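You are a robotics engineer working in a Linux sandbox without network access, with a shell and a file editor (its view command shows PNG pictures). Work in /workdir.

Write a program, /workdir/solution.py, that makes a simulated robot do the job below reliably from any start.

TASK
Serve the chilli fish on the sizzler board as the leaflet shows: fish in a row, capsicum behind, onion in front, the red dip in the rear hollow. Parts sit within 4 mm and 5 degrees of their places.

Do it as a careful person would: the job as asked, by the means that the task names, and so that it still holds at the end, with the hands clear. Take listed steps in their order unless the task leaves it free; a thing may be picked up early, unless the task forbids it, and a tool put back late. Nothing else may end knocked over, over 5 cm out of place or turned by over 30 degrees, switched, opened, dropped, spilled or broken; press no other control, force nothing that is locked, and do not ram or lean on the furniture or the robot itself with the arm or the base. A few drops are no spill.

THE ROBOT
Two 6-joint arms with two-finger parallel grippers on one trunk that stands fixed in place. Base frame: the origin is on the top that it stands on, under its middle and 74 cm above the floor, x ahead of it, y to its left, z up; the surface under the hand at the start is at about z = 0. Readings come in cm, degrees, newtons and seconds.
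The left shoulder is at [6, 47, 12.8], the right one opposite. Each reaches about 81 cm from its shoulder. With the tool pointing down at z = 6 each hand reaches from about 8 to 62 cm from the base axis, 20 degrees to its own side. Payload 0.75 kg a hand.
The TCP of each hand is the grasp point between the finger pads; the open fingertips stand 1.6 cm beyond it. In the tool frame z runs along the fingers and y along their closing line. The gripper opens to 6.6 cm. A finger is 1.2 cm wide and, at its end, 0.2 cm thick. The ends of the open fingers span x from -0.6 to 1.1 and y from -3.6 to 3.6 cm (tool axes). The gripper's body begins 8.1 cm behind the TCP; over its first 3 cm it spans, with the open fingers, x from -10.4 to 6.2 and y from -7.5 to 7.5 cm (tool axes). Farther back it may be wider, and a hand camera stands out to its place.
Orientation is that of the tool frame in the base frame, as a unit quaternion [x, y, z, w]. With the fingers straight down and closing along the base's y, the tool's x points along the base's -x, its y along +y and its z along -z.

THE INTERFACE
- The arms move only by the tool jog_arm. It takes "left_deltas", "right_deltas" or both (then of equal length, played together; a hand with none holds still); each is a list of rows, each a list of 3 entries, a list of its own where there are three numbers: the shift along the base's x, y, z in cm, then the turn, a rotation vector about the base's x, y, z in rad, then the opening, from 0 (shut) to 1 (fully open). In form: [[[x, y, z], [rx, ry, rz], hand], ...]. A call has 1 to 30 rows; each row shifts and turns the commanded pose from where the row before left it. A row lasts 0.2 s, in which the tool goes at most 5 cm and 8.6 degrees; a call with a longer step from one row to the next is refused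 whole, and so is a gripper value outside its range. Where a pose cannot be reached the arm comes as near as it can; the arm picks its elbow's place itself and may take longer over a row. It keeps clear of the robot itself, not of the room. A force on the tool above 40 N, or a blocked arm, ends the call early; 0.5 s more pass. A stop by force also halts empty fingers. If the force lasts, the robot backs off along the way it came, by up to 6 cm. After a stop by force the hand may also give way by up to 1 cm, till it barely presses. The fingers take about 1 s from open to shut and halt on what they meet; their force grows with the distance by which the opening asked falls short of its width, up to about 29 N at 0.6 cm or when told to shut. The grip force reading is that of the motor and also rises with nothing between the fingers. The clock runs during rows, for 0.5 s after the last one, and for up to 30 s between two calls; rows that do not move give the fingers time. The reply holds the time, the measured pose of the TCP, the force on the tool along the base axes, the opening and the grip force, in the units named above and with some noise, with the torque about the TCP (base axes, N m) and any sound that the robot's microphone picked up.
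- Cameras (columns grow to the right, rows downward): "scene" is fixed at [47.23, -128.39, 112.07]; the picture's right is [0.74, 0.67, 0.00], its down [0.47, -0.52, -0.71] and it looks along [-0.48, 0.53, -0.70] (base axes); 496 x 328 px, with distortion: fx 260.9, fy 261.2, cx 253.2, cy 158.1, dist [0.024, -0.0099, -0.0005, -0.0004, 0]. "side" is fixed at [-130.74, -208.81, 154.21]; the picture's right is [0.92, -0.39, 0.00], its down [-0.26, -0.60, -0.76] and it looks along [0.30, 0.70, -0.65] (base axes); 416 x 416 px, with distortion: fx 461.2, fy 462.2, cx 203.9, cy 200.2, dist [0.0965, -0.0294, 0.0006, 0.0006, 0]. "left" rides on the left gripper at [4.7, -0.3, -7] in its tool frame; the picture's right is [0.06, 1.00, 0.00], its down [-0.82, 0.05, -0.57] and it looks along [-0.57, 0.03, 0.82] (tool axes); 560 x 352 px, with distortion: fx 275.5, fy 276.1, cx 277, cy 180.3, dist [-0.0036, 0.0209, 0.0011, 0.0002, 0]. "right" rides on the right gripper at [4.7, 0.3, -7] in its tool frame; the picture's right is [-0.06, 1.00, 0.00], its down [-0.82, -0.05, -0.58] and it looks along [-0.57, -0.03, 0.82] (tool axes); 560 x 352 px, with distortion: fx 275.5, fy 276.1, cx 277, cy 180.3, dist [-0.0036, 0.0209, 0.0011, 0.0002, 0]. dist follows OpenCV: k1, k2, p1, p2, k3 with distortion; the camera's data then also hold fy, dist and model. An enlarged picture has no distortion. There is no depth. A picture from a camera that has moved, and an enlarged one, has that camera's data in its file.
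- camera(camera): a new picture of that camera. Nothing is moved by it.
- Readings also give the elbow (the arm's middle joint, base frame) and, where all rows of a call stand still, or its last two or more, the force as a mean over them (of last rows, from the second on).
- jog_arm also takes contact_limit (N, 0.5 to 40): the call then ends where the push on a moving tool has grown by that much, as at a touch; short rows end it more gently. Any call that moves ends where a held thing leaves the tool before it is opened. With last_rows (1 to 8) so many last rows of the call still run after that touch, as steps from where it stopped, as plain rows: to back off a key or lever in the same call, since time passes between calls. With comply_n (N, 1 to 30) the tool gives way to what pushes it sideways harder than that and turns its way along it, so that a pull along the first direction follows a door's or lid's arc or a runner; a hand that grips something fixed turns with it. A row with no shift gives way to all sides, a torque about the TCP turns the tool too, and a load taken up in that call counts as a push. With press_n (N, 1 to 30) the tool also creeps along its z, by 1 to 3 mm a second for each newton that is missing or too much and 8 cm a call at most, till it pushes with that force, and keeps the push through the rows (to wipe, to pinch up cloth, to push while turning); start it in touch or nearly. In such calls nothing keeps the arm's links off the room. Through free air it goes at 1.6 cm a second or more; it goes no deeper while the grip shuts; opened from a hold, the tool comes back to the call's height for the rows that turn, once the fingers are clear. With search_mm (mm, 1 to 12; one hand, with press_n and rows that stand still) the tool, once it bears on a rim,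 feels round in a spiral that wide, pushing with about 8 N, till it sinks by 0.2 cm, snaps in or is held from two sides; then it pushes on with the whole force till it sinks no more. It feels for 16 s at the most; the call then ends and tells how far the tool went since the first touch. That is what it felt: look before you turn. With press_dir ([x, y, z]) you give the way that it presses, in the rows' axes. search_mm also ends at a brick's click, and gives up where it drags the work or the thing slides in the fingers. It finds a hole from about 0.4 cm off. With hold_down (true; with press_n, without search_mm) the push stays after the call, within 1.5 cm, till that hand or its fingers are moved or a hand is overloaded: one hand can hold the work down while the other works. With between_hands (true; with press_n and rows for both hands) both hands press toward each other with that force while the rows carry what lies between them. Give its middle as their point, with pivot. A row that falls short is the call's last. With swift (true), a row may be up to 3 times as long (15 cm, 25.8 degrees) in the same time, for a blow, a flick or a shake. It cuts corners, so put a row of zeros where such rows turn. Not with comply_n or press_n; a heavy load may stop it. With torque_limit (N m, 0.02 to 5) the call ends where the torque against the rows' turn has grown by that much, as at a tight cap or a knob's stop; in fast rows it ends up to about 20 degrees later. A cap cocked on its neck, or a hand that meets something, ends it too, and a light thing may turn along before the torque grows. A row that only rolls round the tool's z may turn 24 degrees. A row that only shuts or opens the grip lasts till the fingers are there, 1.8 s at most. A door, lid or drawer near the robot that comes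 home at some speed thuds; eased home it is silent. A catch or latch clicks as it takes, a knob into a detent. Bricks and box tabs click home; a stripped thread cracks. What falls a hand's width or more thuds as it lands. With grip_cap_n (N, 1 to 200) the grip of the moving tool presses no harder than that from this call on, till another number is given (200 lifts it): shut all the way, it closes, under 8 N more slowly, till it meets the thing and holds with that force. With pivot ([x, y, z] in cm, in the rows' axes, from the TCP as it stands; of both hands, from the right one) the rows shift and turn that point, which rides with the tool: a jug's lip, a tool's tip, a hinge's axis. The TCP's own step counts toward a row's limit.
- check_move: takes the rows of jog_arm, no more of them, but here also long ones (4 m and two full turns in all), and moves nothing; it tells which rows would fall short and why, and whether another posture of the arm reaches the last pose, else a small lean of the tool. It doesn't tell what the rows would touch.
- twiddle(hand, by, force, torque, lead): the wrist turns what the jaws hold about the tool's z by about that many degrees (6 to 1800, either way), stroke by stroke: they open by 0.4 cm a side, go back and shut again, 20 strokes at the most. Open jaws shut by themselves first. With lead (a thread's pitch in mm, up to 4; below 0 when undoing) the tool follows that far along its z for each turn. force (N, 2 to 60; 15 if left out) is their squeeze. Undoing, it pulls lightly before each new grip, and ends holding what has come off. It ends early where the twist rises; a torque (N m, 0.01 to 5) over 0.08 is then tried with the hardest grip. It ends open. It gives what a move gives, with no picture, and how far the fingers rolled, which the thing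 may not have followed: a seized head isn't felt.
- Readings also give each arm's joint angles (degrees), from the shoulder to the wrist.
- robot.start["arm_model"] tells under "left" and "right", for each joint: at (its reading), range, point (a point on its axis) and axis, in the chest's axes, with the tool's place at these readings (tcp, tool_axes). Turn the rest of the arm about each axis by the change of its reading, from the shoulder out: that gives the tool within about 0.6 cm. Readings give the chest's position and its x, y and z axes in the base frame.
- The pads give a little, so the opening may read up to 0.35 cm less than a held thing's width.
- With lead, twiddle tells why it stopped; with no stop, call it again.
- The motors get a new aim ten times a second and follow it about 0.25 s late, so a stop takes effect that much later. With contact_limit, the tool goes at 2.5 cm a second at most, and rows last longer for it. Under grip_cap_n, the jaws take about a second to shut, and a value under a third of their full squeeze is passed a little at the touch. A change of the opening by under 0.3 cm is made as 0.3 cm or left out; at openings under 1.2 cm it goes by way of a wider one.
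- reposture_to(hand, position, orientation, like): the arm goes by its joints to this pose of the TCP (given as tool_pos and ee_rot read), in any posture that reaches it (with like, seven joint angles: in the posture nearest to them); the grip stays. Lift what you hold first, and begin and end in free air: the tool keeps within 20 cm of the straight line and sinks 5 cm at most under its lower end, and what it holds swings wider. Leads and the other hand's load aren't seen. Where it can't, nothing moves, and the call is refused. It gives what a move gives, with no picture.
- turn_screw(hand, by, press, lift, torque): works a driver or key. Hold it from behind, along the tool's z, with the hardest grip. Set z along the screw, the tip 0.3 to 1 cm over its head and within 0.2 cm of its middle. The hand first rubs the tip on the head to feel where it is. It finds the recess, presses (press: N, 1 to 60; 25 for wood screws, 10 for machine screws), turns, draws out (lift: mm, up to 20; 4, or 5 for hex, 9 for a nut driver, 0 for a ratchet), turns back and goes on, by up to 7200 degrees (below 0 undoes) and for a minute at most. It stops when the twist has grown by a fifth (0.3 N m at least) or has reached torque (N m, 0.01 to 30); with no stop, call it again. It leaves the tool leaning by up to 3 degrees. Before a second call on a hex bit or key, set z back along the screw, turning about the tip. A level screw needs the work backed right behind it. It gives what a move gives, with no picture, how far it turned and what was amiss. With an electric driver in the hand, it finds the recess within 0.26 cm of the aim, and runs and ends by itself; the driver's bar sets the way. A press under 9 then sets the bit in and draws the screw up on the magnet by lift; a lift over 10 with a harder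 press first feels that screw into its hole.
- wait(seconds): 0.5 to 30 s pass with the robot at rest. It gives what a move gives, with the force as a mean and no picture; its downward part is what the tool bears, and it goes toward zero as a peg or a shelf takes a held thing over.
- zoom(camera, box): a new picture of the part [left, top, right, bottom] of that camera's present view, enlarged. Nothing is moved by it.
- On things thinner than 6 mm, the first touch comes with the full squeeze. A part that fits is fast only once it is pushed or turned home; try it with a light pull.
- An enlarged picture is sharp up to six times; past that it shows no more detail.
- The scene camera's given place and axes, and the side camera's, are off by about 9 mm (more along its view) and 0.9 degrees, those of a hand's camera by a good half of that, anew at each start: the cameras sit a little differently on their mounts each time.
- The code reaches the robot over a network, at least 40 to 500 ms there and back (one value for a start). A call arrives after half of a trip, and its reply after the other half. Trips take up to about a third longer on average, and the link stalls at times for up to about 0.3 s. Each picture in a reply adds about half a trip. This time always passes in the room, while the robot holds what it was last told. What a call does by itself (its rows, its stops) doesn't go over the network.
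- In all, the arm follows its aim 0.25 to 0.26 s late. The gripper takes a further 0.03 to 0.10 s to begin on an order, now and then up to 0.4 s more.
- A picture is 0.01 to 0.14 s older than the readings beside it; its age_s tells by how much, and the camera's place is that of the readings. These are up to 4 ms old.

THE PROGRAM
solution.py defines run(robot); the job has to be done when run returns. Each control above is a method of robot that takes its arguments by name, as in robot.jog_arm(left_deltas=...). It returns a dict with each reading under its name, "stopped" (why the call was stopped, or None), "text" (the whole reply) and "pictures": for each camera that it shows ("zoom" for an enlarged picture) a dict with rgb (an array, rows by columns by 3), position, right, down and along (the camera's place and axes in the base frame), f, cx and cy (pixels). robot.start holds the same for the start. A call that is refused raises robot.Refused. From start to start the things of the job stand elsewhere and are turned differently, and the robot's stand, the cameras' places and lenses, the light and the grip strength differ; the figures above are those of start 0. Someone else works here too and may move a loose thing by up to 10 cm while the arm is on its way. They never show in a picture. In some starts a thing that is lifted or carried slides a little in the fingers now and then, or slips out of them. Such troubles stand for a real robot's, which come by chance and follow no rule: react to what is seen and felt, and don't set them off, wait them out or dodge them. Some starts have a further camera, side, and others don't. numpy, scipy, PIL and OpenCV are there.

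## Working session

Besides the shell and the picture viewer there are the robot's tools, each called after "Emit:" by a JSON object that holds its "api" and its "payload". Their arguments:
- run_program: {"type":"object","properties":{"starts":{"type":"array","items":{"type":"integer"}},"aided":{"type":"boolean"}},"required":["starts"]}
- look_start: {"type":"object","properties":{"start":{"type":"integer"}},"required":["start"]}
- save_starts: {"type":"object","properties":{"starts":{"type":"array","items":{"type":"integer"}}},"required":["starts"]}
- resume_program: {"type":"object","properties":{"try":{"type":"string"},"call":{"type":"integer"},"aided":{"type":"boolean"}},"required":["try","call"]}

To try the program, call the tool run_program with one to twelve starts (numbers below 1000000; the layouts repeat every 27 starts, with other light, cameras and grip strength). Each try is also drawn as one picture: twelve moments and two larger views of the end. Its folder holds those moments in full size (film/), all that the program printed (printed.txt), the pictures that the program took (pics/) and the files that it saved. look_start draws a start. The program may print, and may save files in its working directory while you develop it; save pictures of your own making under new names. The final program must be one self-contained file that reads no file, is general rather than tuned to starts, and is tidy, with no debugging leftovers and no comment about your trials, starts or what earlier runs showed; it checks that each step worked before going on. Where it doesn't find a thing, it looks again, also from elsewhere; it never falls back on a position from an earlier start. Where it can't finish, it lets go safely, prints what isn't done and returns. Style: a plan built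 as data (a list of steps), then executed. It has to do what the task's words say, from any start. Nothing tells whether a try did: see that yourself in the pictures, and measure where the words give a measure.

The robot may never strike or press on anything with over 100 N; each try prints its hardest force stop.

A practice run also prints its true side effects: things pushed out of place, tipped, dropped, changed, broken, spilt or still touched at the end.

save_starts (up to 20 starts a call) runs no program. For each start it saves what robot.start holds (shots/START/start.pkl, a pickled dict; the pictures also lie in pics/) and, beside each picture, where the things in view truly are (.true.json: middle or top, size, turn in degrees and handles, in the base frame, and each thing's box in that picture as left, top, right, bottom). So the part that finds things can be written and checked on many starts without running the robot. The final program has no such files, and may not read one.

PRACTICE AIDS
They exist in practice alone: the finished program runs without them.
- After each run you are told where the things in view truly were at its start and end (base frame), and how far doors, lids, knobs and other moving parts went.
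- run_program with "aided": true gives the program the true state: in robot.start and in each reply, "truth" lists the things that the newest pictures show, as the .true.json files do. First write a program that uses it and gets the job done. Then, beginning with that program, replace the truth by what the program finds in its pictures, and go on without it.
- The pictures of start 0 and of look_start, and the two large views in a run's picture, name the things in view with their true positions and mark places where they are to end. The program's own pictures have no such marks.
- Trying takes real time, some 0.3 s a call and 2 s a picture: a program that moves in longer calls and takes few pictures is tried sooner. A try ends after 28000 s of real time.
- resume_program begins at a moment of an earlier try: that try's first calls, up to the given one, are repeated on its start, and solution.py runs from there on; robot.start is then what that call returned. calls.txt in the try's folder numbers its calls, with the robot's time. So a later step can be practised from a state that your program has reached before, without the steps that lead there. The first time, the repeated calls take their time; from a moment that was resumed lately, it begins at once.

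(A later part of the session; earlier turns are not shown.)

```bash
cd /workdir && wc -l src/*.py && cat src/70_work.py
```

```text
   101 src/10_geom.py
   207 src/20_arm.py
   217 src/30_view.py
   208 src/40_shapes.py
   126 src/45_sight.py
    68 src/50_calib.py
   178 src/55_kinds.py
   231 src/60_scene.py
    89 src/65_route.py
   518 src/70_work.py
    27 src/80_plan.py
  1970 total
# ------------------------------------------------------------------ the work

# Places for the hands, as x, y to the hand's own side, yaw toward that side, and lean.
PARK = (26, 40, 0, 0)
SURVEYS = [[(43, 14, 0, 0), (28, 6, 0, -18), (25, 26, 0, -18), (37, 34, 0, -18), (43, 54, 0, -18), (28, 54, 0, -18)],
           [(32, 58, 0, -12), (34, 46, 70, -6), (34, 42, -70, -6), (32, 24, -90, -6), (30, 8, -90, -6), (30, 6, 0, -6)]]
# Where the hands look at the board from, as x, y to the hand's own side and z, to calibrate the joints.
BOARD_LOOKS = [(-4, 36, 14), (2, 28, 24), (10, 24, 16), (0, 10, 14), (-14, 6, 13), (-12, 18, 25), (-18, 24, 13)]
# A step is given up after so many moves; each trouble counts as three.
PATIENCE = 30
# By what factor a thing may be farther off than its step allows, once it has been passed or moved often.
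LENIENCE = 1.25


def close(first, second):
    """Whether two poses are only a small correction apart."""
    return apart(first, second) < 1.5 and twist(first, second) < 20


def slide_of(tool):
    """The way up that runs along the fingers' faces."""
    return unit(UP - tool[2, 1] * tool[:3, 1])


class Load:
    """A thing in hand. Its hold is its pose in the tool frame, and its origin where it was taken from."""

    def __init__(self, arm, thing, grip, shape):
        self.arm, self.thing, self.grip, self.shape, self.origin = arm, thing, grip, shape, thing.frame
        self.hold = self.first_hold = inverse(arm.pose) @ thing.frame

    def cloud(self):
        return place(self.hold, self.thing.kind.cloud)

    def guesses(self, tool):
        """Poses that the thing may have now: as it was taken, as last seen, slid down, or swung about the pinch."""
        pinch, frame = self.grip.pinch, tool @ self.hold
        sag = unit(np.cross(place(frame, self.thing.kind.cloud.mean(0)) - place(frame, pinch), -UP))
        swung = [shifted(frame @ pose(pinch), np.r_[0, 0, 0, sag * np.radians(angle)]) @ pose(-pinch)
                 for angle in (7, 14, -7, 21, -14, 28, -21, 35)]
        guesses = [tool @ self.first_hold, frame, moved(frame, -0.6 * slide_of(tool)), *swung]
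        return guesses[1:] if self.thing.kind.bears else guesses

    def measure(self, view):
        """Takes up how the thing lies between the fingers."""
        kind = self.thing.kind
        if self.arm.gap < max(self.grip.width - 1.2, 0.15):
            raise Trouble("the %s has left the fingers" % kind.name)
        sigma = ((0.1, 0.1, 0.1, 0.08, 0.08, 0.03) if kind.bears else
                 (0.2, 0.2, 0.2, 0.04, 0.04, 0.04 if kind.turns == 1 else 0.001))
        found = best((fit(self.shape, [view], guess, sigma, 0.7, (), self.grip.pinch)
                      for guess in self.guesses(view.tool)), 0.75)
        note("   feel", "%.2f %d %.2f" % found[1:], offset(view.tool @ self.first_hold @ pose(self.grip.pinch), found.frame @ pose(self.grip.pinch)) * [1, 1, 1, 57, 57, 57], "tilt %.1f gap %.2f" % (tilt_of(found.frame), self.arm.gap), truly(view, self.thing, found.frame))  #DBG
        if found.share > 0.4:
            self.hold = inverse(view.tool) @ found.frame
        elif len(self.shape.outline(view, found.frame)[0]) > 14:
            raise Trouble("the %s does not lie in the fingers as it should" % kind.name)
        self.thing.frame = view.tool @ self.hold

    def held(self):
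        return self.arm.gap > 0.2 and "left the tool" not in (self.arm.reply["stopped"] or "")

    def setting(self, frame):
        """The tool pose that sets the thing down at a pose, and how much higher it first touches."""
        kind, held = self.thing.kind, self.grip.tool @ self.hold
        level = levelled(held, self.grip.pinch)
        if kind.turns > 1:
            return frame @ pose(-level[:3, 3]) @ self.grip.tool, 0.0
        tool = frame @ inverse(level) @ self.grip.tool
        return tool, place(frame, kind.cloud)[:, 2].min() - place(tool, self.cloud())[:, 2].min()


class Waiter:
    """Serves things with both arms, one arm at a time."""

    def __init__(self, robot, plan):
        self.arms = [Arm(robot, side) for side in ("left", "right")]
        self.plan, self.scene, self.load = plan, None, None
        self.served = {}                        # the steps that are done, each with its thing
        self.passed = set()                     # the steps that have been done at some time
        self.spent = collections.Counter()      # the moves and troubles of each step
        self.aim = np.eye(4)                    # the tool pose last tried
        self.mishaps = []                       # the tool poses at which something went wrong
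        self.troubles = {}                      # what last went wrong in each step

    # Looking round.

    def stand(self, arm, x, y, yaw, lean):
        arm.drift = np.eye(4)
        goal = tool_pose((x, arm.sign * y, 23), arm.sign * yaw, lean)
        if self.scene is None:
            arm.glide(goal, 3.0)
        else:
            self.travel(arm, goal)

    def park(self, arm):
        if apart(arm.pose, flat(PARK[0], arm.sign * PARK[1])) > 3:
            self.stand(arm, *PARK)

    def sweep(self, places):
        views = []
        for arm in self.arms:
            self.take_over(arm)
            for spot in places:
                self.stand(arm, *spot)
                arm.open()
                views.append(arm.look())
        return views

    def calibrate(self):
        """Finds how the cameras sit and how far the joints' readings are off. Gives the views taken."""
        for arm in self.arms:
            arm.bias = np.zeros(6)
        views = self.sweep(SURVEYS[0])
        for arm in self.arms:
            share = calibrate_mount(arm, [view for view in views if view.arm is arm])
            note("mount", arm.side, "%.2f" % share)  #DBG
            if share < 0.6:
                raise Trouble("the %s camera does not show the fingers as it should" % arm.side)
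        for view in views:
            view.update()
        board, score = Overhead(views, "is wood", 2.0).find(36.6, 22, range(-180, 0, 3), 1)[0]
        if score < 0.3:
            raise Trouble("the board is not to be seen")
        for arm in self.arms[::-1]:
            self.take_over(arm)
            for x, y, z in BOARD_LOOKS:
                spot, target = place(flat(*board[:3, 3]), [(x, arm.sign * y, z), (0, arm.sign * 4, 2)])
                toward = target - spot
                lean = np.clip(np.degrees(np.arctan2(np.hypot(*toward[:2]) + 4, 7 - toward[2])) - 28, -12, 15)
                goal = arm.drawn_in(tool_pose(spot, np.degrees(np.arctan2(toward[1], toward[0])), lean))
                if arm.strain(moved(goal, -0.5 * UP)) <= 1 or arm.strain(goal) <= 1:
                    arm.glide(goal, 3.0)
                    views.append(arm.look())
        board, shares = calibrate_joints(views, board)
        note("board", board[:2, 3], yaw_of(board), np.array(shares), *(np.degrees(arm.bias) for arm in self.arms))  #DBG
        if np.percentile(shares, 35) < 0.55:
            raise Trouble("the views of the board do not agree")
        return views

    def survey(self):
        """Takes in the whole scene anew; looks again from elsewhere if something is missing."""
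        views = self.sweep(SURVEYS[0]) if self.scene else self.calibrate()
        before, self.scene = self.scene, Scene(views, self.scene)
        if self.scene.missing():
            self.scene = Scene(views + self.sweep(SURVEYS[1]), before, tumbled=True)
        note("SURVEY, missing", self.scene.missing())  #DBG
        self.served = {step: thing for step in self.served if self.scene.all(step.on)
                       for thing in self.scene.all(step.what) if self.error(step, thing.frame) < 2}

    def align(self, view, bearer, spot):
        """Aligns a view with a bearer round a spot; a served dish helps with the board. Gives the doubt."""
        for dish in self.scene.all("dish"):
            if bearer.kind.name == "board" and dish in self.served.values():
                self.scene.align(view, dish, spot)
        return self.scene.align(view, bearer, spot)

    def anchor(self, view, thing, seen, height):
        """Corrects the arm's drift so that a thing is seen where it is known to be, and measures those round it."""
        spot = place(thing.frame, thing.kind.middle)
        view.arm.drift = moved(view.arm.drift, (spot - place(seen, thing.kind.middle)) * [1, 1, height])
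        view.update()
        for other in self.scene.things:
            if other not in (thing, *self.served.values()) and not other.kind.bears and other.outside(spot) < 6:
                near = self.scene.sight(other, view, reach=0.4)
                if near.share > 0.6:
                    other.frame = self.scene.standing(other.kind, near.frame)

    def measure(self, view, thing):
        """Finds where a thing stands. The doubt of the fit that it gives includes that about the thing's bearer."""
        bearer = self.scene.bearer_of(thing)
        doubt = self.align(view, bearer, place(thing.frame, thing.kind.middle))
        found = self.scene.sight(thing, view, 0.68)
        note("   measure", thing.kind.name, "%.2f %d %.2f" % found[1:], found.frame[:3, 3], "%.1f" % yaw_of(found.frame), truly(view, thing, found.frame))  #DBG
        on_tray = bearer.kind.name == "tray"
        if found.share > 0.55:
            thing.frame = self.scene.standing(thing.kind, found.frame)
            self.anchor(view, thing, found.frame, on_tray or np.isinf(doubt))
        return found._replace(doubt=0.0 if on_tray else min(max(found.doubt, doubt), 1.0))

    def home(self, arm, thing, enough):
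        """Finds where the hand is against a thing that it is about to take. Gives the view."""
        kind, view, bearer = thing.kind, arm.look(), self.scene.bearer_of(thing)
        spot = place(thing.frame, kind.middle)
        aligned = bearer.kind.name != "tray" and self.align(view, bearer, spot) < np.inf
        found = self.scene.sight(thing, view, enough)
        note("   home", kind.name, "%.2f %d %.2f" % found[1:], found.frame[:3, 3], "%.1f" % yaw_of(found.frame), truly(view, thing, found.frame))  #DBG
        if found.share > 0.45:
            if twist(found.frame, thing.frame) > 3:
                thing.frame = flat(*spot, yaw_of(found.frame)) @ pose(-kind.middle)
            self.anchor(view, thing, found.frame, not aligned)
        elif found.count >= 22:
            raise Trouble("the %s is not where it was" % kind.name)
        return view

    def viewpoint(self, thing, tried):
        """An arm and a tool pose for a steep view of a thing, unlike those tried."""
        length, width, _ = np.ptp(thing.kind.cloud, axis=0)
        spot = place(thing.frame, thing.kind.cloud.mean(0) * [1, 1, 0] + UP)
        back, choices = (12 + 0.6 * length) * np.array([-0.3, 0, 0.95]), []
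        for arm in self.arms:
            for yaw in range(0, 360, 15):
                for lean in (-16, -8, 0, 10, 20, 30):
                    tool = tool_pose(spot, yaw, lean) @ pose(-arm.mount[:3, 3] - back)
                    way = np.linalg.norm(offset(arm.pose, tool) * [1, 1, 1, 10, 10, 10])
                    endwise = (length - width) / 4 * abs(np.cos(np.radians(yaw - yaw_of(thing.frame))))
                    cost = 2 * arm.strain(tool) + abs(lean + 14) / 15 + way / 25 + endwise
                    choices.append((cost + shunned(tool, self.mishaps + tried, 4), arm, tool))
        cost, arm, tool = min(choices, key=lambda choice: choice[0])
        if np.isinf(cost):
            raise Trouble("the %s is out of reach" % thing.kind.name)
        return arm, tool

    def inspect(self, thing, marginal):
        """Brings a hand's camera over a thing and measures it. Gives the last view.

        While that leaves doubt, or marginal holds for the pose found, it looks from elsewhere too.
        """
        tried, frames, weights, upright = [], [], [], not thing.kind.lies
        while len(tried) < 3:
            arm, self.aim = self.viewpoint(thing, tried)
            tried.append(self.aim)
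            view = self.look_from(arm, self.aim)
            found = self.measure(view, thing)
            upright = upright or found.share > (0.78 if thing.kind.turns == 1 else 0.86)
            if not upright and (found.share < 0.55 or len(tried) == 2):
                beside = [self.look_from(arm, self.aim @ pose((0, y, 0))) for y in (3.8, -3.8)]
                self.scene.examine(thing, [view, *beside])
                if not thing.upright():
                    return view
                frames, weights, upright = [], [], True
            elif found.share > 0.55:
                frames.append(thing.frame)
                weights.append(min(found.share / 0.7, 1) ** 8 / (found.doubt ** 2 + 0.05 ** 2))
                steps = [offset(thing.frame, frame) for frame in frames]
                thing.frame = shifted(thing.frame, np.average(steps, 0, weights))
                if upright and sum(weights) > 95 and found.share > 0.66 and not marginal(thing.frame):
                    break
        if not frames:
            raise Trouble("the %s is not where it was" % thing.kind.name)
        return view

    # Moving.

    def take_over(self, arm):
        for other in self.arms:
            if other is not arm:
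                self.park(other)

    def travel(self, arm, goal, step=2.5):
        """Takes the hand and what it holds to a pose, or as near above it as keeps them clear of everything."""
        points, margin = hand_cloud(arm.gap, arm.gap), 1.5
        if self.load:
            points, margin = np.vstack([points, self.load.cloud()]), 1.0
        relief = self.scene.relief(self.load and self.load.thing)
        tools = arm.way(goal, step)
        lifts = []
        for tool in tools:
            spots = place(arm.drawn_in(moved(tool, 3 * UP)), points) - 3 * UP
            lifts.append(max((relief.top(spots, 1.2) + margin - spots[:, 2]).max(), 0))
        lifts = ndimage.maximum_filter1d(lifts, 3)
        if lifts[0] > 0.3:
            arm.glide(moved(tools[0], lifts[0] * UP), 1.5)
        if apart(arm.pose, goal) > 9:
            arm.drift = np.eye(4)
        tools = [arm.drawn_in(moved(tool, lift * UP)) for tool, lift in zip(tools, lifts)]
        arm.follow(tools[1:])
        if arm.miss(tools[-1]) > 0.8:
            arm.go(tools[-1], within=0.8)

    def look_from(self, arm, tool):
        self.take_over(arm)
        self.travel(arm, tool)
        arm.open()
        return arm.look()

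    def grasp(self, arm, thing, grip):
        """Closes the fingers on a thing. Gives it as a load."""
        kind = thing.kind
        self.aim = thing.frame @ grip.tool
        self.take_over(arm)
        self.travel(arm, self.aim @ pose((0, 0, -6)))
        self.home(arm, thing, 0.68)
        relief = self.scene.relief(thing)
        room = room_for(kind, thing.frame, grip, relief)
        if room is None:
            raise Trouble("there is no room for the fingers at the %s" % kind.name)
        arm.set_gap(opening(grip, room))
        hand = place(thing.frame @ grip.tool, hand_cloud(opening(grip, room), grip.width))
        low = np.clip((relief.top(hand) + 0.1 - hand[:, 2]).max(), 0, kind.brush)
        high = max(kind.cloud[:, 2].max() + 0.5 - place(grip.tool, TIP)[2], 1.5)
        slide = slide_of(self.aim)
        for height, step in ((high, 1.5), (low + 0.35, 0.6)):
            arm.go(moved(thing.frame @ grip.tool, height * slide), step, 0.12, 2)
            view = self.home(arm, thing, 0.45)
        shape = kind.shape if kind.bears else Trace(kind.shape, view, thing.frame, self.scene.in_front(thing))
        self.aim = moved(thing.frame @ grip.tool, low * slide)
        arm.go(self.aim, 0.3, 0.15, 4, press=kind.force + 3)
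        note("  at", room, offset(arm.pose, self.aim), arm.force)  #DBG
        if arm.pose[2, 3] - self.aim[2, 3] > 0.3:
            raise Trouble("the fingers do not get down beside the %s" % kind.name)
        arm.set_gap(0, grip_cap_n=kind.force)
        note("  shut", arm.gap, grip.width, arm.reply[arm.side + "_finger_force"])  #DBG
        if not max(grip.width - 0.75, 0.2) < arm.gap < grip.width + 0.35:
            raise Trouble("the fingers did not close on the %s as they should" % kind.name)
        return Load(arm, thing, grip, shape)

    def nudge(self, load, frame):
        """Slides a thing to a pose without lifting it, so that what it bears stays in place."""
        arm, thing = load.arm, load.thing
        for _ in range(2):
            load.measure(arm.look())
            shift = frame @ inverse(flat(*thing.frame[:2, 3], frame[2, 3], yaw_of(thing.frame)))
            note("  nudge", offset(arm.pose, shift @ arm.pose) * [1, 1, 1, 57, 57, 57], arm.force)  #DBG
            arm.go(shift @ arm.pose, 0.2, 0.06, 2)
        self.withdraw(load, frame)

    def lift(self, load):
        self.load, arm = load, load.arm
        lever = np.linalg.norm(load.thing.kind.cloud - load.grip.pinch, axis=1).max()
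        arm.go(arm.drawn_in(moved(arm.pose, (0.8 + 0.3 * lever) * UP)), 0.8)
        load.measure(arm.look())

    def aim_load(self, station):
        """Looks at the thing in hand and at where it is to go. Gives its setting."""
        load, frame, view = self.load, station.frame, self.load.arm.look()
        load.measure(view)
        if not close(load.origin, frame):
            self.align(view, station.bearer, place(frame, load.grip.pinch * [1, 1, 0]))
        note("  put", offset(load.arm.pose, load.setting(frame)[0]) * [1, 1, 1, 57, 57, 57], "%.2f" % load.setting(frame)[1])  #DBG
        return load.setting(frame)

    def put(self, station):
        """Sets down the thing in hand. It is let go high enough that the fingers do not drag what is under them."""
        arm, thing, grip, frame = self.load.arm, self.load.thing, self.load.grip, station.frame
        kind, self.aim = thing.kind, frame @ grip.tool
        self.travel(arm, self.load.setting(frame)[0])
        tool, touch = self.aim_load(station)
        arm.go(arm.drawn_in(moved(tool, max(arm.pose[2, 3] - tool[2, 3], touch + 1) * UP)), 1.0, 0.15, 2)
        tool, touch = self.aim_load(station)
        arm.go(arm.drawn_in(moved(tool, (touch + 0.9) * UP)), 0.8, 0.1, 2)
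        tool, touch = self.aim_load(station)
        hover = 0.4 if station.bearer.kind.name == "dish" else 0.7
        arm.go(arm.drawn_in(moved(tool, (touch + hover) * UP)), 0.3, 0.07, 3)
        hand = place(tool, hand_cloud(arm.gap + 1, arm.gap))
        drop = np.clip((self.scene.relief(thing).top(hand) + 0.45 - hand[:, 2]).max(), kind.drop, 0.25)
        for rub in kind.rubs:
            arm.follow(arm.way(moved(tool, frame[:3, :2] @ rub + drop * UP), 0.25)[1:], 3)
            note("  rub", offset(arm.pose, tool) * [1, 1, 1, 57, 57, 57], arm.force)  #DBG
        arm.go(moved(tool, drop * UP), 0.3, 0.15, 1)
        note("  set", offset(arm.pose, tool) * [1, 1, 1, 57, 57, 57], arm.force, "drop %.2f" % drop)  #DBG
        self.withdraw(self.load, frame)

    def withdraw(self, load, frame):
        """Opens the fingers as far as there is room, and lifts them off a thing that stands at a pose."""
        arm = load.arm
        room = room_for(load.thing.kind, frame, load.grip, self.scene.relief(load.thing)) or ROOMS[-1]
        arm.set_gap(max(opening(load.grip, room), arm.gap + 0.6))
        self.release(load.thing, frame)
        arm.glide(moved(arm.pose, 2.8 * slide_of(arm.pose)), 0.6)

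    def release(self, thing, frame):
        """Takes note that a thing has been let go at a pose."""
        if not thing.upright():
            spot, thing.kind = place(frame, thing.kind.middle), KINDS[thing.kind.name]
            frame = self.scene.standing(thing.kind, flat(*spot, yaw_of(frame)))
        thing.frame, self.load = frame, None

    def put_back(self):
        """Lowers the thing in hand to where it came from or, failing that, where it is. Gives its pose."""
        load, arm = self.load, self.load.arm
        with contextlib.suppress(Trouble):
            tool, touch = load.setting(load.origin)
            self.travel(arm, tool)
            arm.go(moved(tool, (touch / 2 + 0.2) * UP), 0.5, 0.3, 1)
            return load.origin
        frame = levelled(arm.pose @ load.hold, load.grip.pinch)
        frame[2, 3] = self.scene.relief(load.thing).top(place(frame, load.thing.kind.cloud)).max()
        if load.held():
            with contextlib.suppress(Trouble):
                arm.glide(moved(load.setting(frame)[0], 0.3 * UP), 0.5)
        return frame

    def let_go(self):
        """After trouble: sets down what is still held, and lifts the hands clear."""
        if load := self.load:
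            self.release(load.thing, self.put_back() if load.held() else load.origin)
            load.arm.set_gap(max(load.arm.gap + 0.6, load.grip.width + 0.5))
        for arm in self.arms:
            if arm.pose[2, 3] < 15:
                arm.set_gap(max(arm.grip * FULL_GAP, arm.gap + 0.6 * (arm.grip == 0)))
                arm.glide(moved(arm.pose, 5 * slide_of(arm.pose)), 1.0)

    # Serving.

    def places(self, step):
        """A step's place by its bearer as that stands, and by the board."""
        bearers = [self.scene.one(step.on).frame, self.scene.one("board").frame @ flat(*DISH_SEAT)]
        return [frame @ flat(*step.seat) for frame in bearers[:1 + (step.on == "dish")]]

    def goal(self, step):
        places = self.places(step)
        return Station(self.scene.one(step.on), shifted(places[0], offset(places[0], places[-1]) / 2), 0.0)

    def error(self, step, frame):
        """How far a pose is off a step's place, as a multiple of what the step allows."""
        twists = [twist(frame, goal) * (KINDS[step.what].turns == 1) for goal in self.places(step)]
        return max(max(apart(frame, goal) for goal in self.places(step)) / step.shift, max(twists) / step.twist)

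    def choose(self, step):
        """The thing for a step: the one at its place, or else one that has strayed, or the easiest to bring."""
        goal, things = self.goal(step), self.scene.all(step.what)
        loose = [thing for thing in things if thing not in self.served.values()]
        places = [self.goal(other).frame for other in self.plan if other.what == step.what and other is not step]
        spare = [thing for thing in loose if all(apart(thing.frame, frame) > 1.5 for frame in places)]
        if not spare:
            raise Trouble("no %s is to be seen" % step.what)
        near = min(spare, key=lambda thing: apart(thing.frame, goal.frame))
        if len(spare) == 1 or self.scene.bearer_of(near).kind.name == "dish":
            return near
        return min(spare, key=lambda thing: first_leg(self.scene, self.arms, thing, goal, self.mishaps).cost
                   + apart(thing.frame, goal.frame) / 50)

    def check_neighbours(self, view, thing):
        """Takes back the steps whose things, next to one just set down, look as if they had been pushed."""
        for step, other in list(self.served.items()):
            if other is not thing and not other.kind.bears and other.outside(thing.frame[:3, 3]) < 5:
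                near = self.scene.sight(other, view)
                if near.count > 25 and (near.share < 0.5 or self.error(step, near.frame) > 1.5):
                    note("UNSERVE", step.what, near.share, self.error(step, near.frame))  #DBG
                    del self.served[step]

    def in_the_way(self, step, thing):
        """The other steps whose things have been pushed onto a step's place."""
        footprint = place(self.goal(step).frame, 0.9 * thing.kind.cloud)
        rivals = [rival for rival in self.scene.things
                  if rival is not thing and Relief([rival.levels()]).top(footprint).any()]
        return [other for other in self.plan for rival in rivals if other is not step and other.on == step.on
                and rival.kind.name == other.what and apart(rival.frame, self.goal(other).frame) < 2]

    def move(self, thing, leg):
        thing.frame = leg.start
        load = self.grasp(leg.arm, thing, leg.grip)
        if thing.kind.bears and close(leg.start, leg.end.frame):
            self.nudge(load, leg.end.frame)
        else:
            self.lift(load)
            self.put(leg.end)

    def serve(self, step, make_way=True):
        """Brings a thing to its place and checks it there. The more often it has been moved, the more is let pass."""
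        thing = self.choose(step)
        for moves in itertools.count():
            limit = LENIENCE if step in self.passed and not moves else np.clip(0.85 + 0.07 * moves, 1, LENIENCE)
            view = self.inspect(thing, lambda frame: min(limit, 1.05) < self.error(step, frame) < limit + 0.5)
            note("CHECK", step.what, moves, "%.2f %.1f" % (apart(thing.frame, self.goal(step).frame), wrap(yaw_of(thing.frame) - yaw_of(self.goal(step).frame))), "t=%d" % max(arm.reply["t"] for arm in self.arms), verdict(step))  #DBG
            if thing.upright() and self.error(step, thing.frame) < limit:
                self.served[step] = thing
                self.passed.add(step)
                self.spent[step] = min(self.spent[step], PATIENCE - 6)
                if moves:
                    self.check_neighbours(view, thing)
                return
            self.spent[step] += 1
            for other in self.in_the_way(step, thing) if make_way else ():
                note("IN THE WAY", other.what)  #DBG
                self.served.pop(other, None)
                self.serve(other, make_way=False)
            leg = first_leg(self.scene, self.arms, thing, self.goal(step), self.mishaps)
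            if np.isinf(leg.cost) or self.spent[step] > PATIENCE:
                raise Trouble("the %s cannot be brought to its place" % step.what)
            note("LEG", leg.arm.side, leg.grip.pinch, leg.grip.width, "tip %.2f lean %d" % (place(leg.grip.tool, TIP)[2], np.degrees(np.arcsin(leg.grip.tool[2, 0]))), "cost %.1f" % leg.cost, leg.start[:2, 3], "->", leg.end.frame[:3, 3], "%d" % yaw_of(leg.end.frame), "tilt %d" % tilt_of(leg.end.frame))  #DBG
            self.move(thing, leg)
            if thing.kind.bears and not close(leg.start, leg.end.frame):
                self.survey()
                thing = self.choose(step)

    def next_step(self, urgent):
        """The first step that is neither done nor given up; none if the first of all has been given up."""
        steps = [step for step in urgent + self.plan if step not in self.served and self.spent[step] < PATIENCE]
        return steps[0] if steps and self.spent[self.plan[0]] < PATIENCE else None

    def go_through(self):
        """Does or checks each step of the plan in its order.

        After trouble it looks round and goes on from there, first of all with what may have been dropped.
        """
        self.served, unsure, urgent = {}, self.scene is None, []
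        while step := self.next_step(urgent):
            try:
                if unsure:
                    self.let_go()
                    self.survey()
                else:
                    self.serve(step)
                    urgent = []
                unsure = False
            except Trouble as trouble:
                note("TROUBLE", step.what, trouble)  #DBG
                self.spent[step] += 3
                self.mishaps.append(self.aim)
                self.troubles[step], unsure = trouble, True
                urgent = [step] if self.load else urgent

    def work(self):
        """Goes through the plan till a whole round finds everything in its place."""
        spent = None
        while spent != self.spent:
            spent = self.spent.copy()
            note("ROUND")  #DBG
            self.go_through()

    def leave(self):
        self.let_go()
        for arm in self.arms:
            self.park(arm)
```

```bash
cd /workdir && cat src/80_plan.py src/65_route.py src/55_kinds.py
```

```text
# ------------------------------------------------------------------ the plan

# What goes on what, its seat there (x, y, z, yaw), and how many cm and degrees it may be off.
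Step = collections.namedtuple("Step", "what on seat shift twist")

PLAN = [
    Step("dish", "board", DISH_SEAT, 0.23, 1.25),
    *(Step("fish", "dish", (4.1 * slot, 0, 0.5, 90), 0.275, 3.0) for slot in range(-2, 3)),
    *(Step("capsicum", "dish", (x, 4.1, 0.5, 0), 0.275, 3.0) for x in (-4.5, 4.5)),
    *(Step("onion", "dish", (x, -4.1, 0.5, 0), 0.275, 3.0) for x in (-4.5, 4.5)),
    *(Step(dip, "board", HOLLOWS[dip], 0.25, 3.0) for dip in ("soy dip", "chilli dip")),
    Step("spoon", "board", SPOON_SEAT, 0.25, 2.5),
    Step("lime", "board", HOLLOWS["lime"], 0.25, 3.0),
]


def run(robot):
    waiter = Waiter(robot, PLAN)
    for stage in (waiter.work, waiter.leave):
        try:
            stage()
        except (Trouble, robot.Refused) as trouble:
            print("Cannot go on:", trouble)
    for step in PLAN:
        if step not in waiter.served:
            reason = waiter.troubles.get(step, "it was not reached")
            print("Not done: %s on the %s at (%.1f, %.1f): %s" % (step.what, step.on, *step.seat[:2], reason))
# ------------------------------------------------------------------ choosing grips and ways

# A place for a thing: its pose on the bearer that it is measured against, and what using it costs in a plan.
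Station = collections.namedtuple("Station", "bearer frame cost")
Leg = collections.namedtuple("Leg", "arm grip start end cost")

LEG_COST = 5.0
BOARD_RESTS = [(9.2, -7.7), (9.6, 8.2)]
TRAY_RESTS = [(x, y) for x in (-7.5, 0, 7.5) for y in (-10, -3.5, 3.5, 10)]


def rests(scene, thing, relief):
    """Free, level places on the board and the trays where a thing can wait for another grip."""
    spots = [(bearer, spot) for bearer in scene.all("board") for spot in BOARD_RESTS]
    spots += [(bearer, spot) for bearer in scene.all("tray") for spot in TRAY_RESTS]
    inside = np.vstack([thing.kind.cloud * share for share in (1.1, 0.7, 0.4)])
    floors, stations = Relief([bearer.levels() for bearer in scene.bearers(thing.kind)]), []
    for bearer, spot in spots:
        for yaw in range(0, 360, 30):
            frame = bearer.frame @ flat(*spot, 0, yaw)
            frame[2, 3] = floors.top(frame[:3, 3])
            footprint = place(frame, inside)
            even = relief.top(footprint, 0.35).max() - floors.top(place(frame, inside * 0.6)).min() < 0.05
            if even and frame[2, 3] in (np.float32(0.4), 2.0):
                stations.append(Station(bearer, frame, 0.0))
    return stations


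def room_costs(kind, frames, grips, relief):
    """For grips on a thing at some poses, the index of the most room that the hand finds; len(ROOMS) for none."""
    rooms = np.full(len(grips), len(ROOMS))
    for index in reversed(range(len(ROOMS))):
        chosen = np.flatnonzero(rooms == index + 1)
        points = kind.hands[index][grips[chosen]] @ frames[chosen, :3, :3].transpose(0, 2, 1) + frames[chosen, None, :3, 3]
        clear = (points[..., 2] + kind.brush > relief.top(points, ROOMS[index].keep) + 0.12).all(1)
        rooms[chosen[clear]] = index
    return rooms


def room_for(kind, frame, grip, relief):
    index = room_costs(kind, frame[None], np.array([[other is grip for other in kind.grips].index(True)]), relief)[0]
    return ROOMS[index] if index < len(ROOMS) else None


def shunned(tools, mishaps, spread=1):
    """A cost on tool poses near those at which something went wrong."""
    cost = np.zeros(tools.shape[:-2])
    for mishap in mishaps:
        distance = np.linalg.norm(tools[..., :3, 3] - mishap[:3, 3], axis=-1)
        twist = np.linalg.norm(tools[..., :3, :3] - mishap[:3, :3], axis=(-2, -1))
        cost += 2.5 * np.exp(-((distance / 0.7) ** 2 + (twist / 0.4) ** 2) / spread ** 2)
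    return cost


def first_leg(scene, arms, thing, goal, mishaps):
    """The first pick and put of the cheapest route that takes a thing to a station, by way of rests if need be.

    A tumbled thing is rolled over at a rest instead, best on a free part of a tray.
    """
    kind, relief = thing.kind, scene.relief(thing)
    turns = [flat(yaw=yaw) for yaw in np.arange(kind.turns) * 360 / kind.turns]
    between = rests(scene, thing, relief)
    if isinstance(kind, Tumbled):
        rolls = [(kind.righted(80), 0.0), (kind.righted(66), 1.5)]
        ends = [Station(rest.bearer, rest.frame @ roll, cost + 6 * (relief.top(rest.frame[:3, 3], 4.0) > 0.5))
                for roll, cost in rolls for rest in between]
    else:
        ends = [goal._replace(frame=goal.frame @ spin) for spin in turns]
    stations = [Station(None, thing.frame @ spin, np.inf) for spin in turns] + ends + between
    starts, goals = slice(0, len(turns)), slice(len(turns), len(turns) + len(ends))
    frames = np.array([station.frame for station in stations])
    tools = frames[:, None] @ np.array([grip.tool for grip in kind.grips])
    costs = np.array([2 * np.maximum(arm.strain(tools), arm.strain(moved(tools, 5 * UP))) for arm in arms])
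    where, which = np.nonzero(np.isfinite(costs).any(0))
    rooms = np.concatenate([room_costs(kind, frames[where[first:first + 500]], which[first:first + 500], relief)
                            for first in range(0, len(where) + 1, 500)])
    costs[:, where, which] += np.array([room.cost for room in ROOMS] + [np.inf])[rooms]
    costs += shunned(tools, mishaps) + [grip.cost / 2 + LEG_COST / 2 for grip in kind.grips]
    extra = np.array([station.cost for station in stations])
    to_go = np.full(len(stations), np.inf)
    for _ in range(4):
        to_go[goals] = 0
        onward = costs + (to_go + extra)[:, None]
        to_go = (costs + onward.min(1, keepdims=True)).min((0, 2))
    total = costs[:, starts] + onward.min(1, keepdims=True)
    arm, start, grip = np.unravel_index(total.argmin(), total.shape)
    return Leg(arms[arm], kind.grips[grip], frames[start], stations[onward[arm, :, grip].argmin()], total.min())


# ------------------------------------------------------------------ kinds of things and how to take them

TIP = np.array([0.3, 0.0, 1.6])

# How far a finger opens beyond a thing, how far it then keeps from others (below 0: it may ease them aside),
# and what that costs in a plan.
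Room = collections.namedtuple("Room", "opening keep cost")
ROOMS = [Room(0.7, 0.35, 0.0), Room(0.45, 0.2, 0.6), Room(0.27, 0.1, 2.0), Room(0.2, 0.0, 7.0), Room(0.2, -0.3, 10.0)]

# Kinds whose colour is also found on another.
LOOKALIKES = [("spoon", "dish"), ("lime", "dish"), ("lime", "capsicum")]

Grip = collections.namedtuple("Grip", "tool pinch width cost")
Blot = collections.namedtuple("Blot", "colour length width z x")


def hand_cloud(gap, shut):
    """Points on the lower faces of the hand, and where its fingertips pass as they close from gap to shut."""
    finger = [block(np.linspace(-0.3, 0.95, 4), (shut / 2, (shut + gap) / 4 + 0.1), [TIP[2]])]
    for rise in (0, 0.3, 0.6, 1.0, 1.5, 2.0, 2.7, 3.5, 5.0):
        xs = np.linspace(-0.3 - 0.37 * rise, 0.95 + 0.2 * rise, 4)
        finger += [block(xs, [gap / 2 + 0.2 + 0.43 * rise], [TIP[2] - rise]), block(xs[::3], [gap / 2], [TIP[2] - rise])]
    finger = np.vstack(finger)
    body = block(np.linspace(-10.4, 6.2, 6), np.linspace(-7.5, 7.5, 6), [-8.1])
    return np.vstack([finger, finger * [1, -1, 1], body, block((3, 6.5), (-2.5, 0, 2.5), [-6])])


def pinches(point, yaw, width, tips, cost=0.0, roll=0.0, leans=range(-30, 31, 10)):
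    """Grips that close on a point of a thing, along its y turned by yaw and roll, from both sides and leaning.

    tips gives, for some heights of the fingertips over the thing's foot, what they cost in a plan.
    """
    grips = []
    for tip, extra in tips.items():
        pinch = np.r_[point[:2], max(point[2], tip + 0.25)]
        line = flat(*pinch, yaw) @ pose(rotation=turn([np.radians(roll), 0, 0]))
        for lean in leans:
            sine, cosine = np.sin(np.radians(lean)), np.cos(np.radians(lean))
            aside = 0.5 * sine
            depth = (pinch[2] - tip - abs(0.6 * sine) + aside * sine) / cosine
            pad = TIP + [aside, 0, -depth]
            price = cost + extra + lean ** 2 / (200 if lean > 0 else 150 if roll else 400)
            grips += [Grip(line @ tool_pose((0, 0, 0), side, lean) @ pose(-pad), pinch, width, price) for side in (0, 180)]
    return grips


def layers(points, heights):
    """The outlines of a rounded body, each with the height that it reaches."""
    hulls = [cv2.convexHull(np.float32(points[points[:, 2] >= low, :2]))[:, 0] for low in (0, *heights[:-1])]
    return [at_height(hull, high) for hull, high in zip(hulls, heights)]


class Kind:
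    """What is known of a kind of thing.

    shape is its outline, afar another that a survey may show better, and blot the patch of colour that it is
    found by. levels are its tops and hollows, later ones drawn over earlier ones. bears tells whether others
    stand on it, and turns in how many ways it looks the same. A kind that may tumble has a body, which is its
    shape from all sides, and lies, the turns from which the search for its pose begins. A kind that is seated
    in a hollow may brush the hollow's edge with the fingers, is rubbed to and fro till it sinks in, and is
    let go from a small drop.
    """

    def __init__(self, name, count, shape, blot, levels, grips=(), force=5, bears=False, turns=1, body=None, lies=(),
                 afar=None, brush=0.0, rubs=(), drop=0.0):
        self.name, self.count, self.shape, self.blot, self.levels = name, count, shape, blot, levels
        self.grips, self.force, self.bears, self.turns, self.afar = grips, force, bears, turns, afar
        self.body, self.lies, self.brush, self.rubs, self.drop = body, lies, brush, rubs, drop
        self.cloud = np.vstack([*levels, *(level * [0.85, 0.85, 0] for level in levels)])
        self.middle = np.array([blot.x, 0, blot.z])
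        self.hands = [np.array([place(grip.tool, hand_cloud(opening(grip, room), grip.width)) for grip in grips])
                      for room in ROOMS]

    def may_lie_on(self, other):
        if other.name == self.name or (self.name, other.name) in LOOKALIKES:
            return False
        return other.bears or bool(self.lies and other.lies is PIECE_LIES)


class Tumbled(Kind):
    """A thing that has come to lie at a pose in its level frame. It is taken where its kind's first grip pinches it."""

    def __init__(self, kind, lie):
        grip = kind.grips[0]
        self.lie, self.points = lie, place(lie, kind.cloud if kind.turns > 1 else kind.body.points)
        pinch, top, leans = place(lie, grip.pinch), self.points[:, 2].max(), range(-45, 40, 10)
        tips = {max(pinch[2] - 0.7, 0.3): 0, max(pinch[2] - 0.3, 0.5): 0.8}
        ends = pinches(pinch, 90, grip.width - 0.1, tips, 30 * max(abs(lie[2, 0]) - 0.25, 0), leans=leans)
        sides = pinches(self.points.mean(0), 0, np.ptp(self.points[:, 1]), tips, 3.0)
        super().__init__(kind.name, 0, Posed(kind.body, lie), kind.blot._replace(z=place(lie, kind.middle)[2]),
                         layers(self.points, (top - 0.6, top - 0.3, top)), ends + sides, kind.force)

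    def righted(self, most):
        """Its pose over a floor when it is rolled toward upright, by so many degrees at the most."""
        roll = np.clip(np.arctan2(self.lie[1, 2], self.lie[2, 2]), *np.radians([-most, most]))
        frame = pose(rotation=turn([roll, 0, 0])) @ pose(-self.middle)
        return moved(frame, (0.1 - place(frame, self.points)[:, 2].min()) * UP)


def opening(grip, room):
    return min(grip.width + 2 * room.opening, FULL_GAP)


def lies(sides, tilts):
    """Turns by some rolls and pitches, each way round."""
    return [flat(yaw=side) @ pose(rotation=turn(np.radians([*tilt, 0]))) for side in sides for tilt in tilts]


LEVEL_LIES = [flat(), flat(z=1.6)]
PIECE_LIES = lies((0, 180), [(roll, 0) for roll in range(0, 360, 45)] + [(0, 35), (0, -35)])


def chunk(name, colour, fringe):
    skin = Skin(chunk_arch(), colour, fringe)
    corners = pinches((0, 1.0, 0.8), 90, 3.8, {0.25: 0, 0.45: 1.0}, 0.2)
    flanks = pinches((0, 0.35, 0.8), 90, 3.65, {0.25: 0}, 1.5, leans=(-10, 0, 10))
    across = pinches((0, 0, 1.4), 0, 2.45, {0.5: 0, 0.85: 0.3, 1.1: 0.8, 1.35: 2.5})
    return Kind(name, 2, skin, Blot("is " + name, 3.3, 2.2, 1.2, 0), layers(skin.points, (1.1, 1.4, 1.7)),
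                flanks + corners + across, body=chunk_body("is " + name), lies=PIECE_LIES)


def fish():
    skin, tips = fish_skin(), {0.4: 0, 0.65: 0.3, 1.0: 0.8, 1.45: 4.0}
    lengthwise = [pinches((0, y, 1.3), 90, 4.55, tips, cost) for y, cost in ((0.35, 0), (0, 0.6), (0.7, 0.7))]
    across = [pinches((x, 0.08, 1.3), 0, 3.3, tips, cost) for x, cost in ((0, 0.2), (-0.6, 0.8), (0.6, 0.8))]
    return Kind("fish", 5, skin, Blot("is fish", 4.2, 3.0, 1.2, 0), layers(skin.points, (1.6, 1.9, 2.2, 2.45)),
                sum(lengthwise + across, []), body=skin, lies=PIECE_LIES)


def lime():
    rim = Patch(circle(1.935), 2.2, "pith", 0.25)
    return Kind("lime", 1, rim, Blot("is lime", 3.9, 3.9, 2.0, 0), [at_height(circle(2.03), 2.2)],
                pinches((0, 0, 1.9), 0, 4.05, {1.1: 0, 1.5: 1.0}), turns=24, body=rim,
                lies=LEVEL_LIES + lies((0, 90, 180, 270), [(28, 0)]), afar=Patch(circle(1.625), 2.15, "flesh", 0.25))


def spoon():
    handle = [pinches((x, 0, 0.9), 0, 1.4, {0.4: 0, 0.75: 1.0, 1.1: 2.5}, cost) for x, cost in ((2.3, 0), (3.8, 1.0))]
    neck = pinches((-0.7, 0, 0.7), 0, 0.75, {0.45: 0}, 5.0)
    levels = [at_height(rounded_box(6, 0.75, 0.3) + [-2, 0], 1.2), at_height(circle(1.0) * [2.7, 1.9] + [-6.7, 0], 1.2),
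              at_height(rounded_box(8.7, 1.35, 0.2) + [5.03, 0], 1.42)]
    return Kind("spoon", 1, Spoon(), Blot("is handle", 8.6, 1.6, 1.0, 5.03), levels, sum(handle, neck), force=15)


def dip(name, shape):
    return Kind(name + " dip", 1, shape, Blot("is " + name, 4.8, 4.8, 2.7, 0), [at_height(circle(2.8), 3.4)],
                pinches((0, 0, 3.3), 0, 5.6, {2.2: 0}), force=10, turns=24, body=shape, lies=LEVEL_LIES)


# The hollows of the board, as x, y, z and yaw in its frame.
DISH_SEAT = (-4.5, 2.6, 1.4, 0)
SPOON_SEAT = (-4.8, -7.8, 1.4, 0)
HOLLOWS = {"chilli dip": (13.8, 6.8, 1.4, 0), "soy dip": (13.8, -0.2, 1.4, 0), "lime": (13.8, -7.0, 1.4, 0)}

KINDS = {kind.name: kind for kind in [
    Kind("board", 1, BOARD_SHAPE, Blot("is wood", 36.6, 22, 2.0, 0),
         [at_height(rounded_box(36.6, 22, 1.3), 2.0), place(flat(*DISH_SEAT), at_height(rounded_box(22.8, 13.9, 1.5), 0)),
          place(flat(*SPOON_SEAT), at_height(rounded_box(20, 4.4, 1), 0)),
          *(place(flat(*seat), at_height(circle(radius), 0)) for seat, radius in zip(HOLLOWS.values(), (2.3, 2.3, 1.8)))],
         bears=True, turns=2),
    Kind("tray", 2, Patch(rounded_box(24, 30, 1.6), 1.3, "pale"), Blot("is tray", 24, 30, 1.0, 0),
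         [at_height(rounded_box(24, 30, 1.6), 1.3), at_height(rounded_box(23.3, 29.3, 1.3), 0.4)], bears=True, turns=2),
    Kind("dish", 1, Leaf(LEAF_EDGE, 0.45, "leaf"), Blot("is leaf", 18.8, 10.2, 0.45, 0),
         [at_height(rounded_box(26.6, 4.4, 0.5), 2.0), at_height(rounded_box(23.4, 14.5, 2), 2.0),
          at_height(rounded_box(21.7, 12.8, 1.4), 0.45)],
         [grip for wall in (1, -1) for roll, cost in ((18, 0), (10, 3), (2, 7))
          for grip in pinches((0, 6.75 * wall, 1.3), 0, 0.7, {0.55: 0}, cost, -roll * wall, range(-35, 36, 5))],
         force=200, bears=True, brush=0.45, rubs=[(0, 0), (0, -0.45), (0, 0.4)], drop=0.25),
    dip("chilli", Dip(2.62, "bright red", -0.45)),
    dip("soy", Dip(2.79, "dark", 0.2)),
    chunk("capsicum", "green", -0.5),
    chunk("onion", "purple", -0.3),
    fish(),
    lime(),
    spoon(),
]}
```

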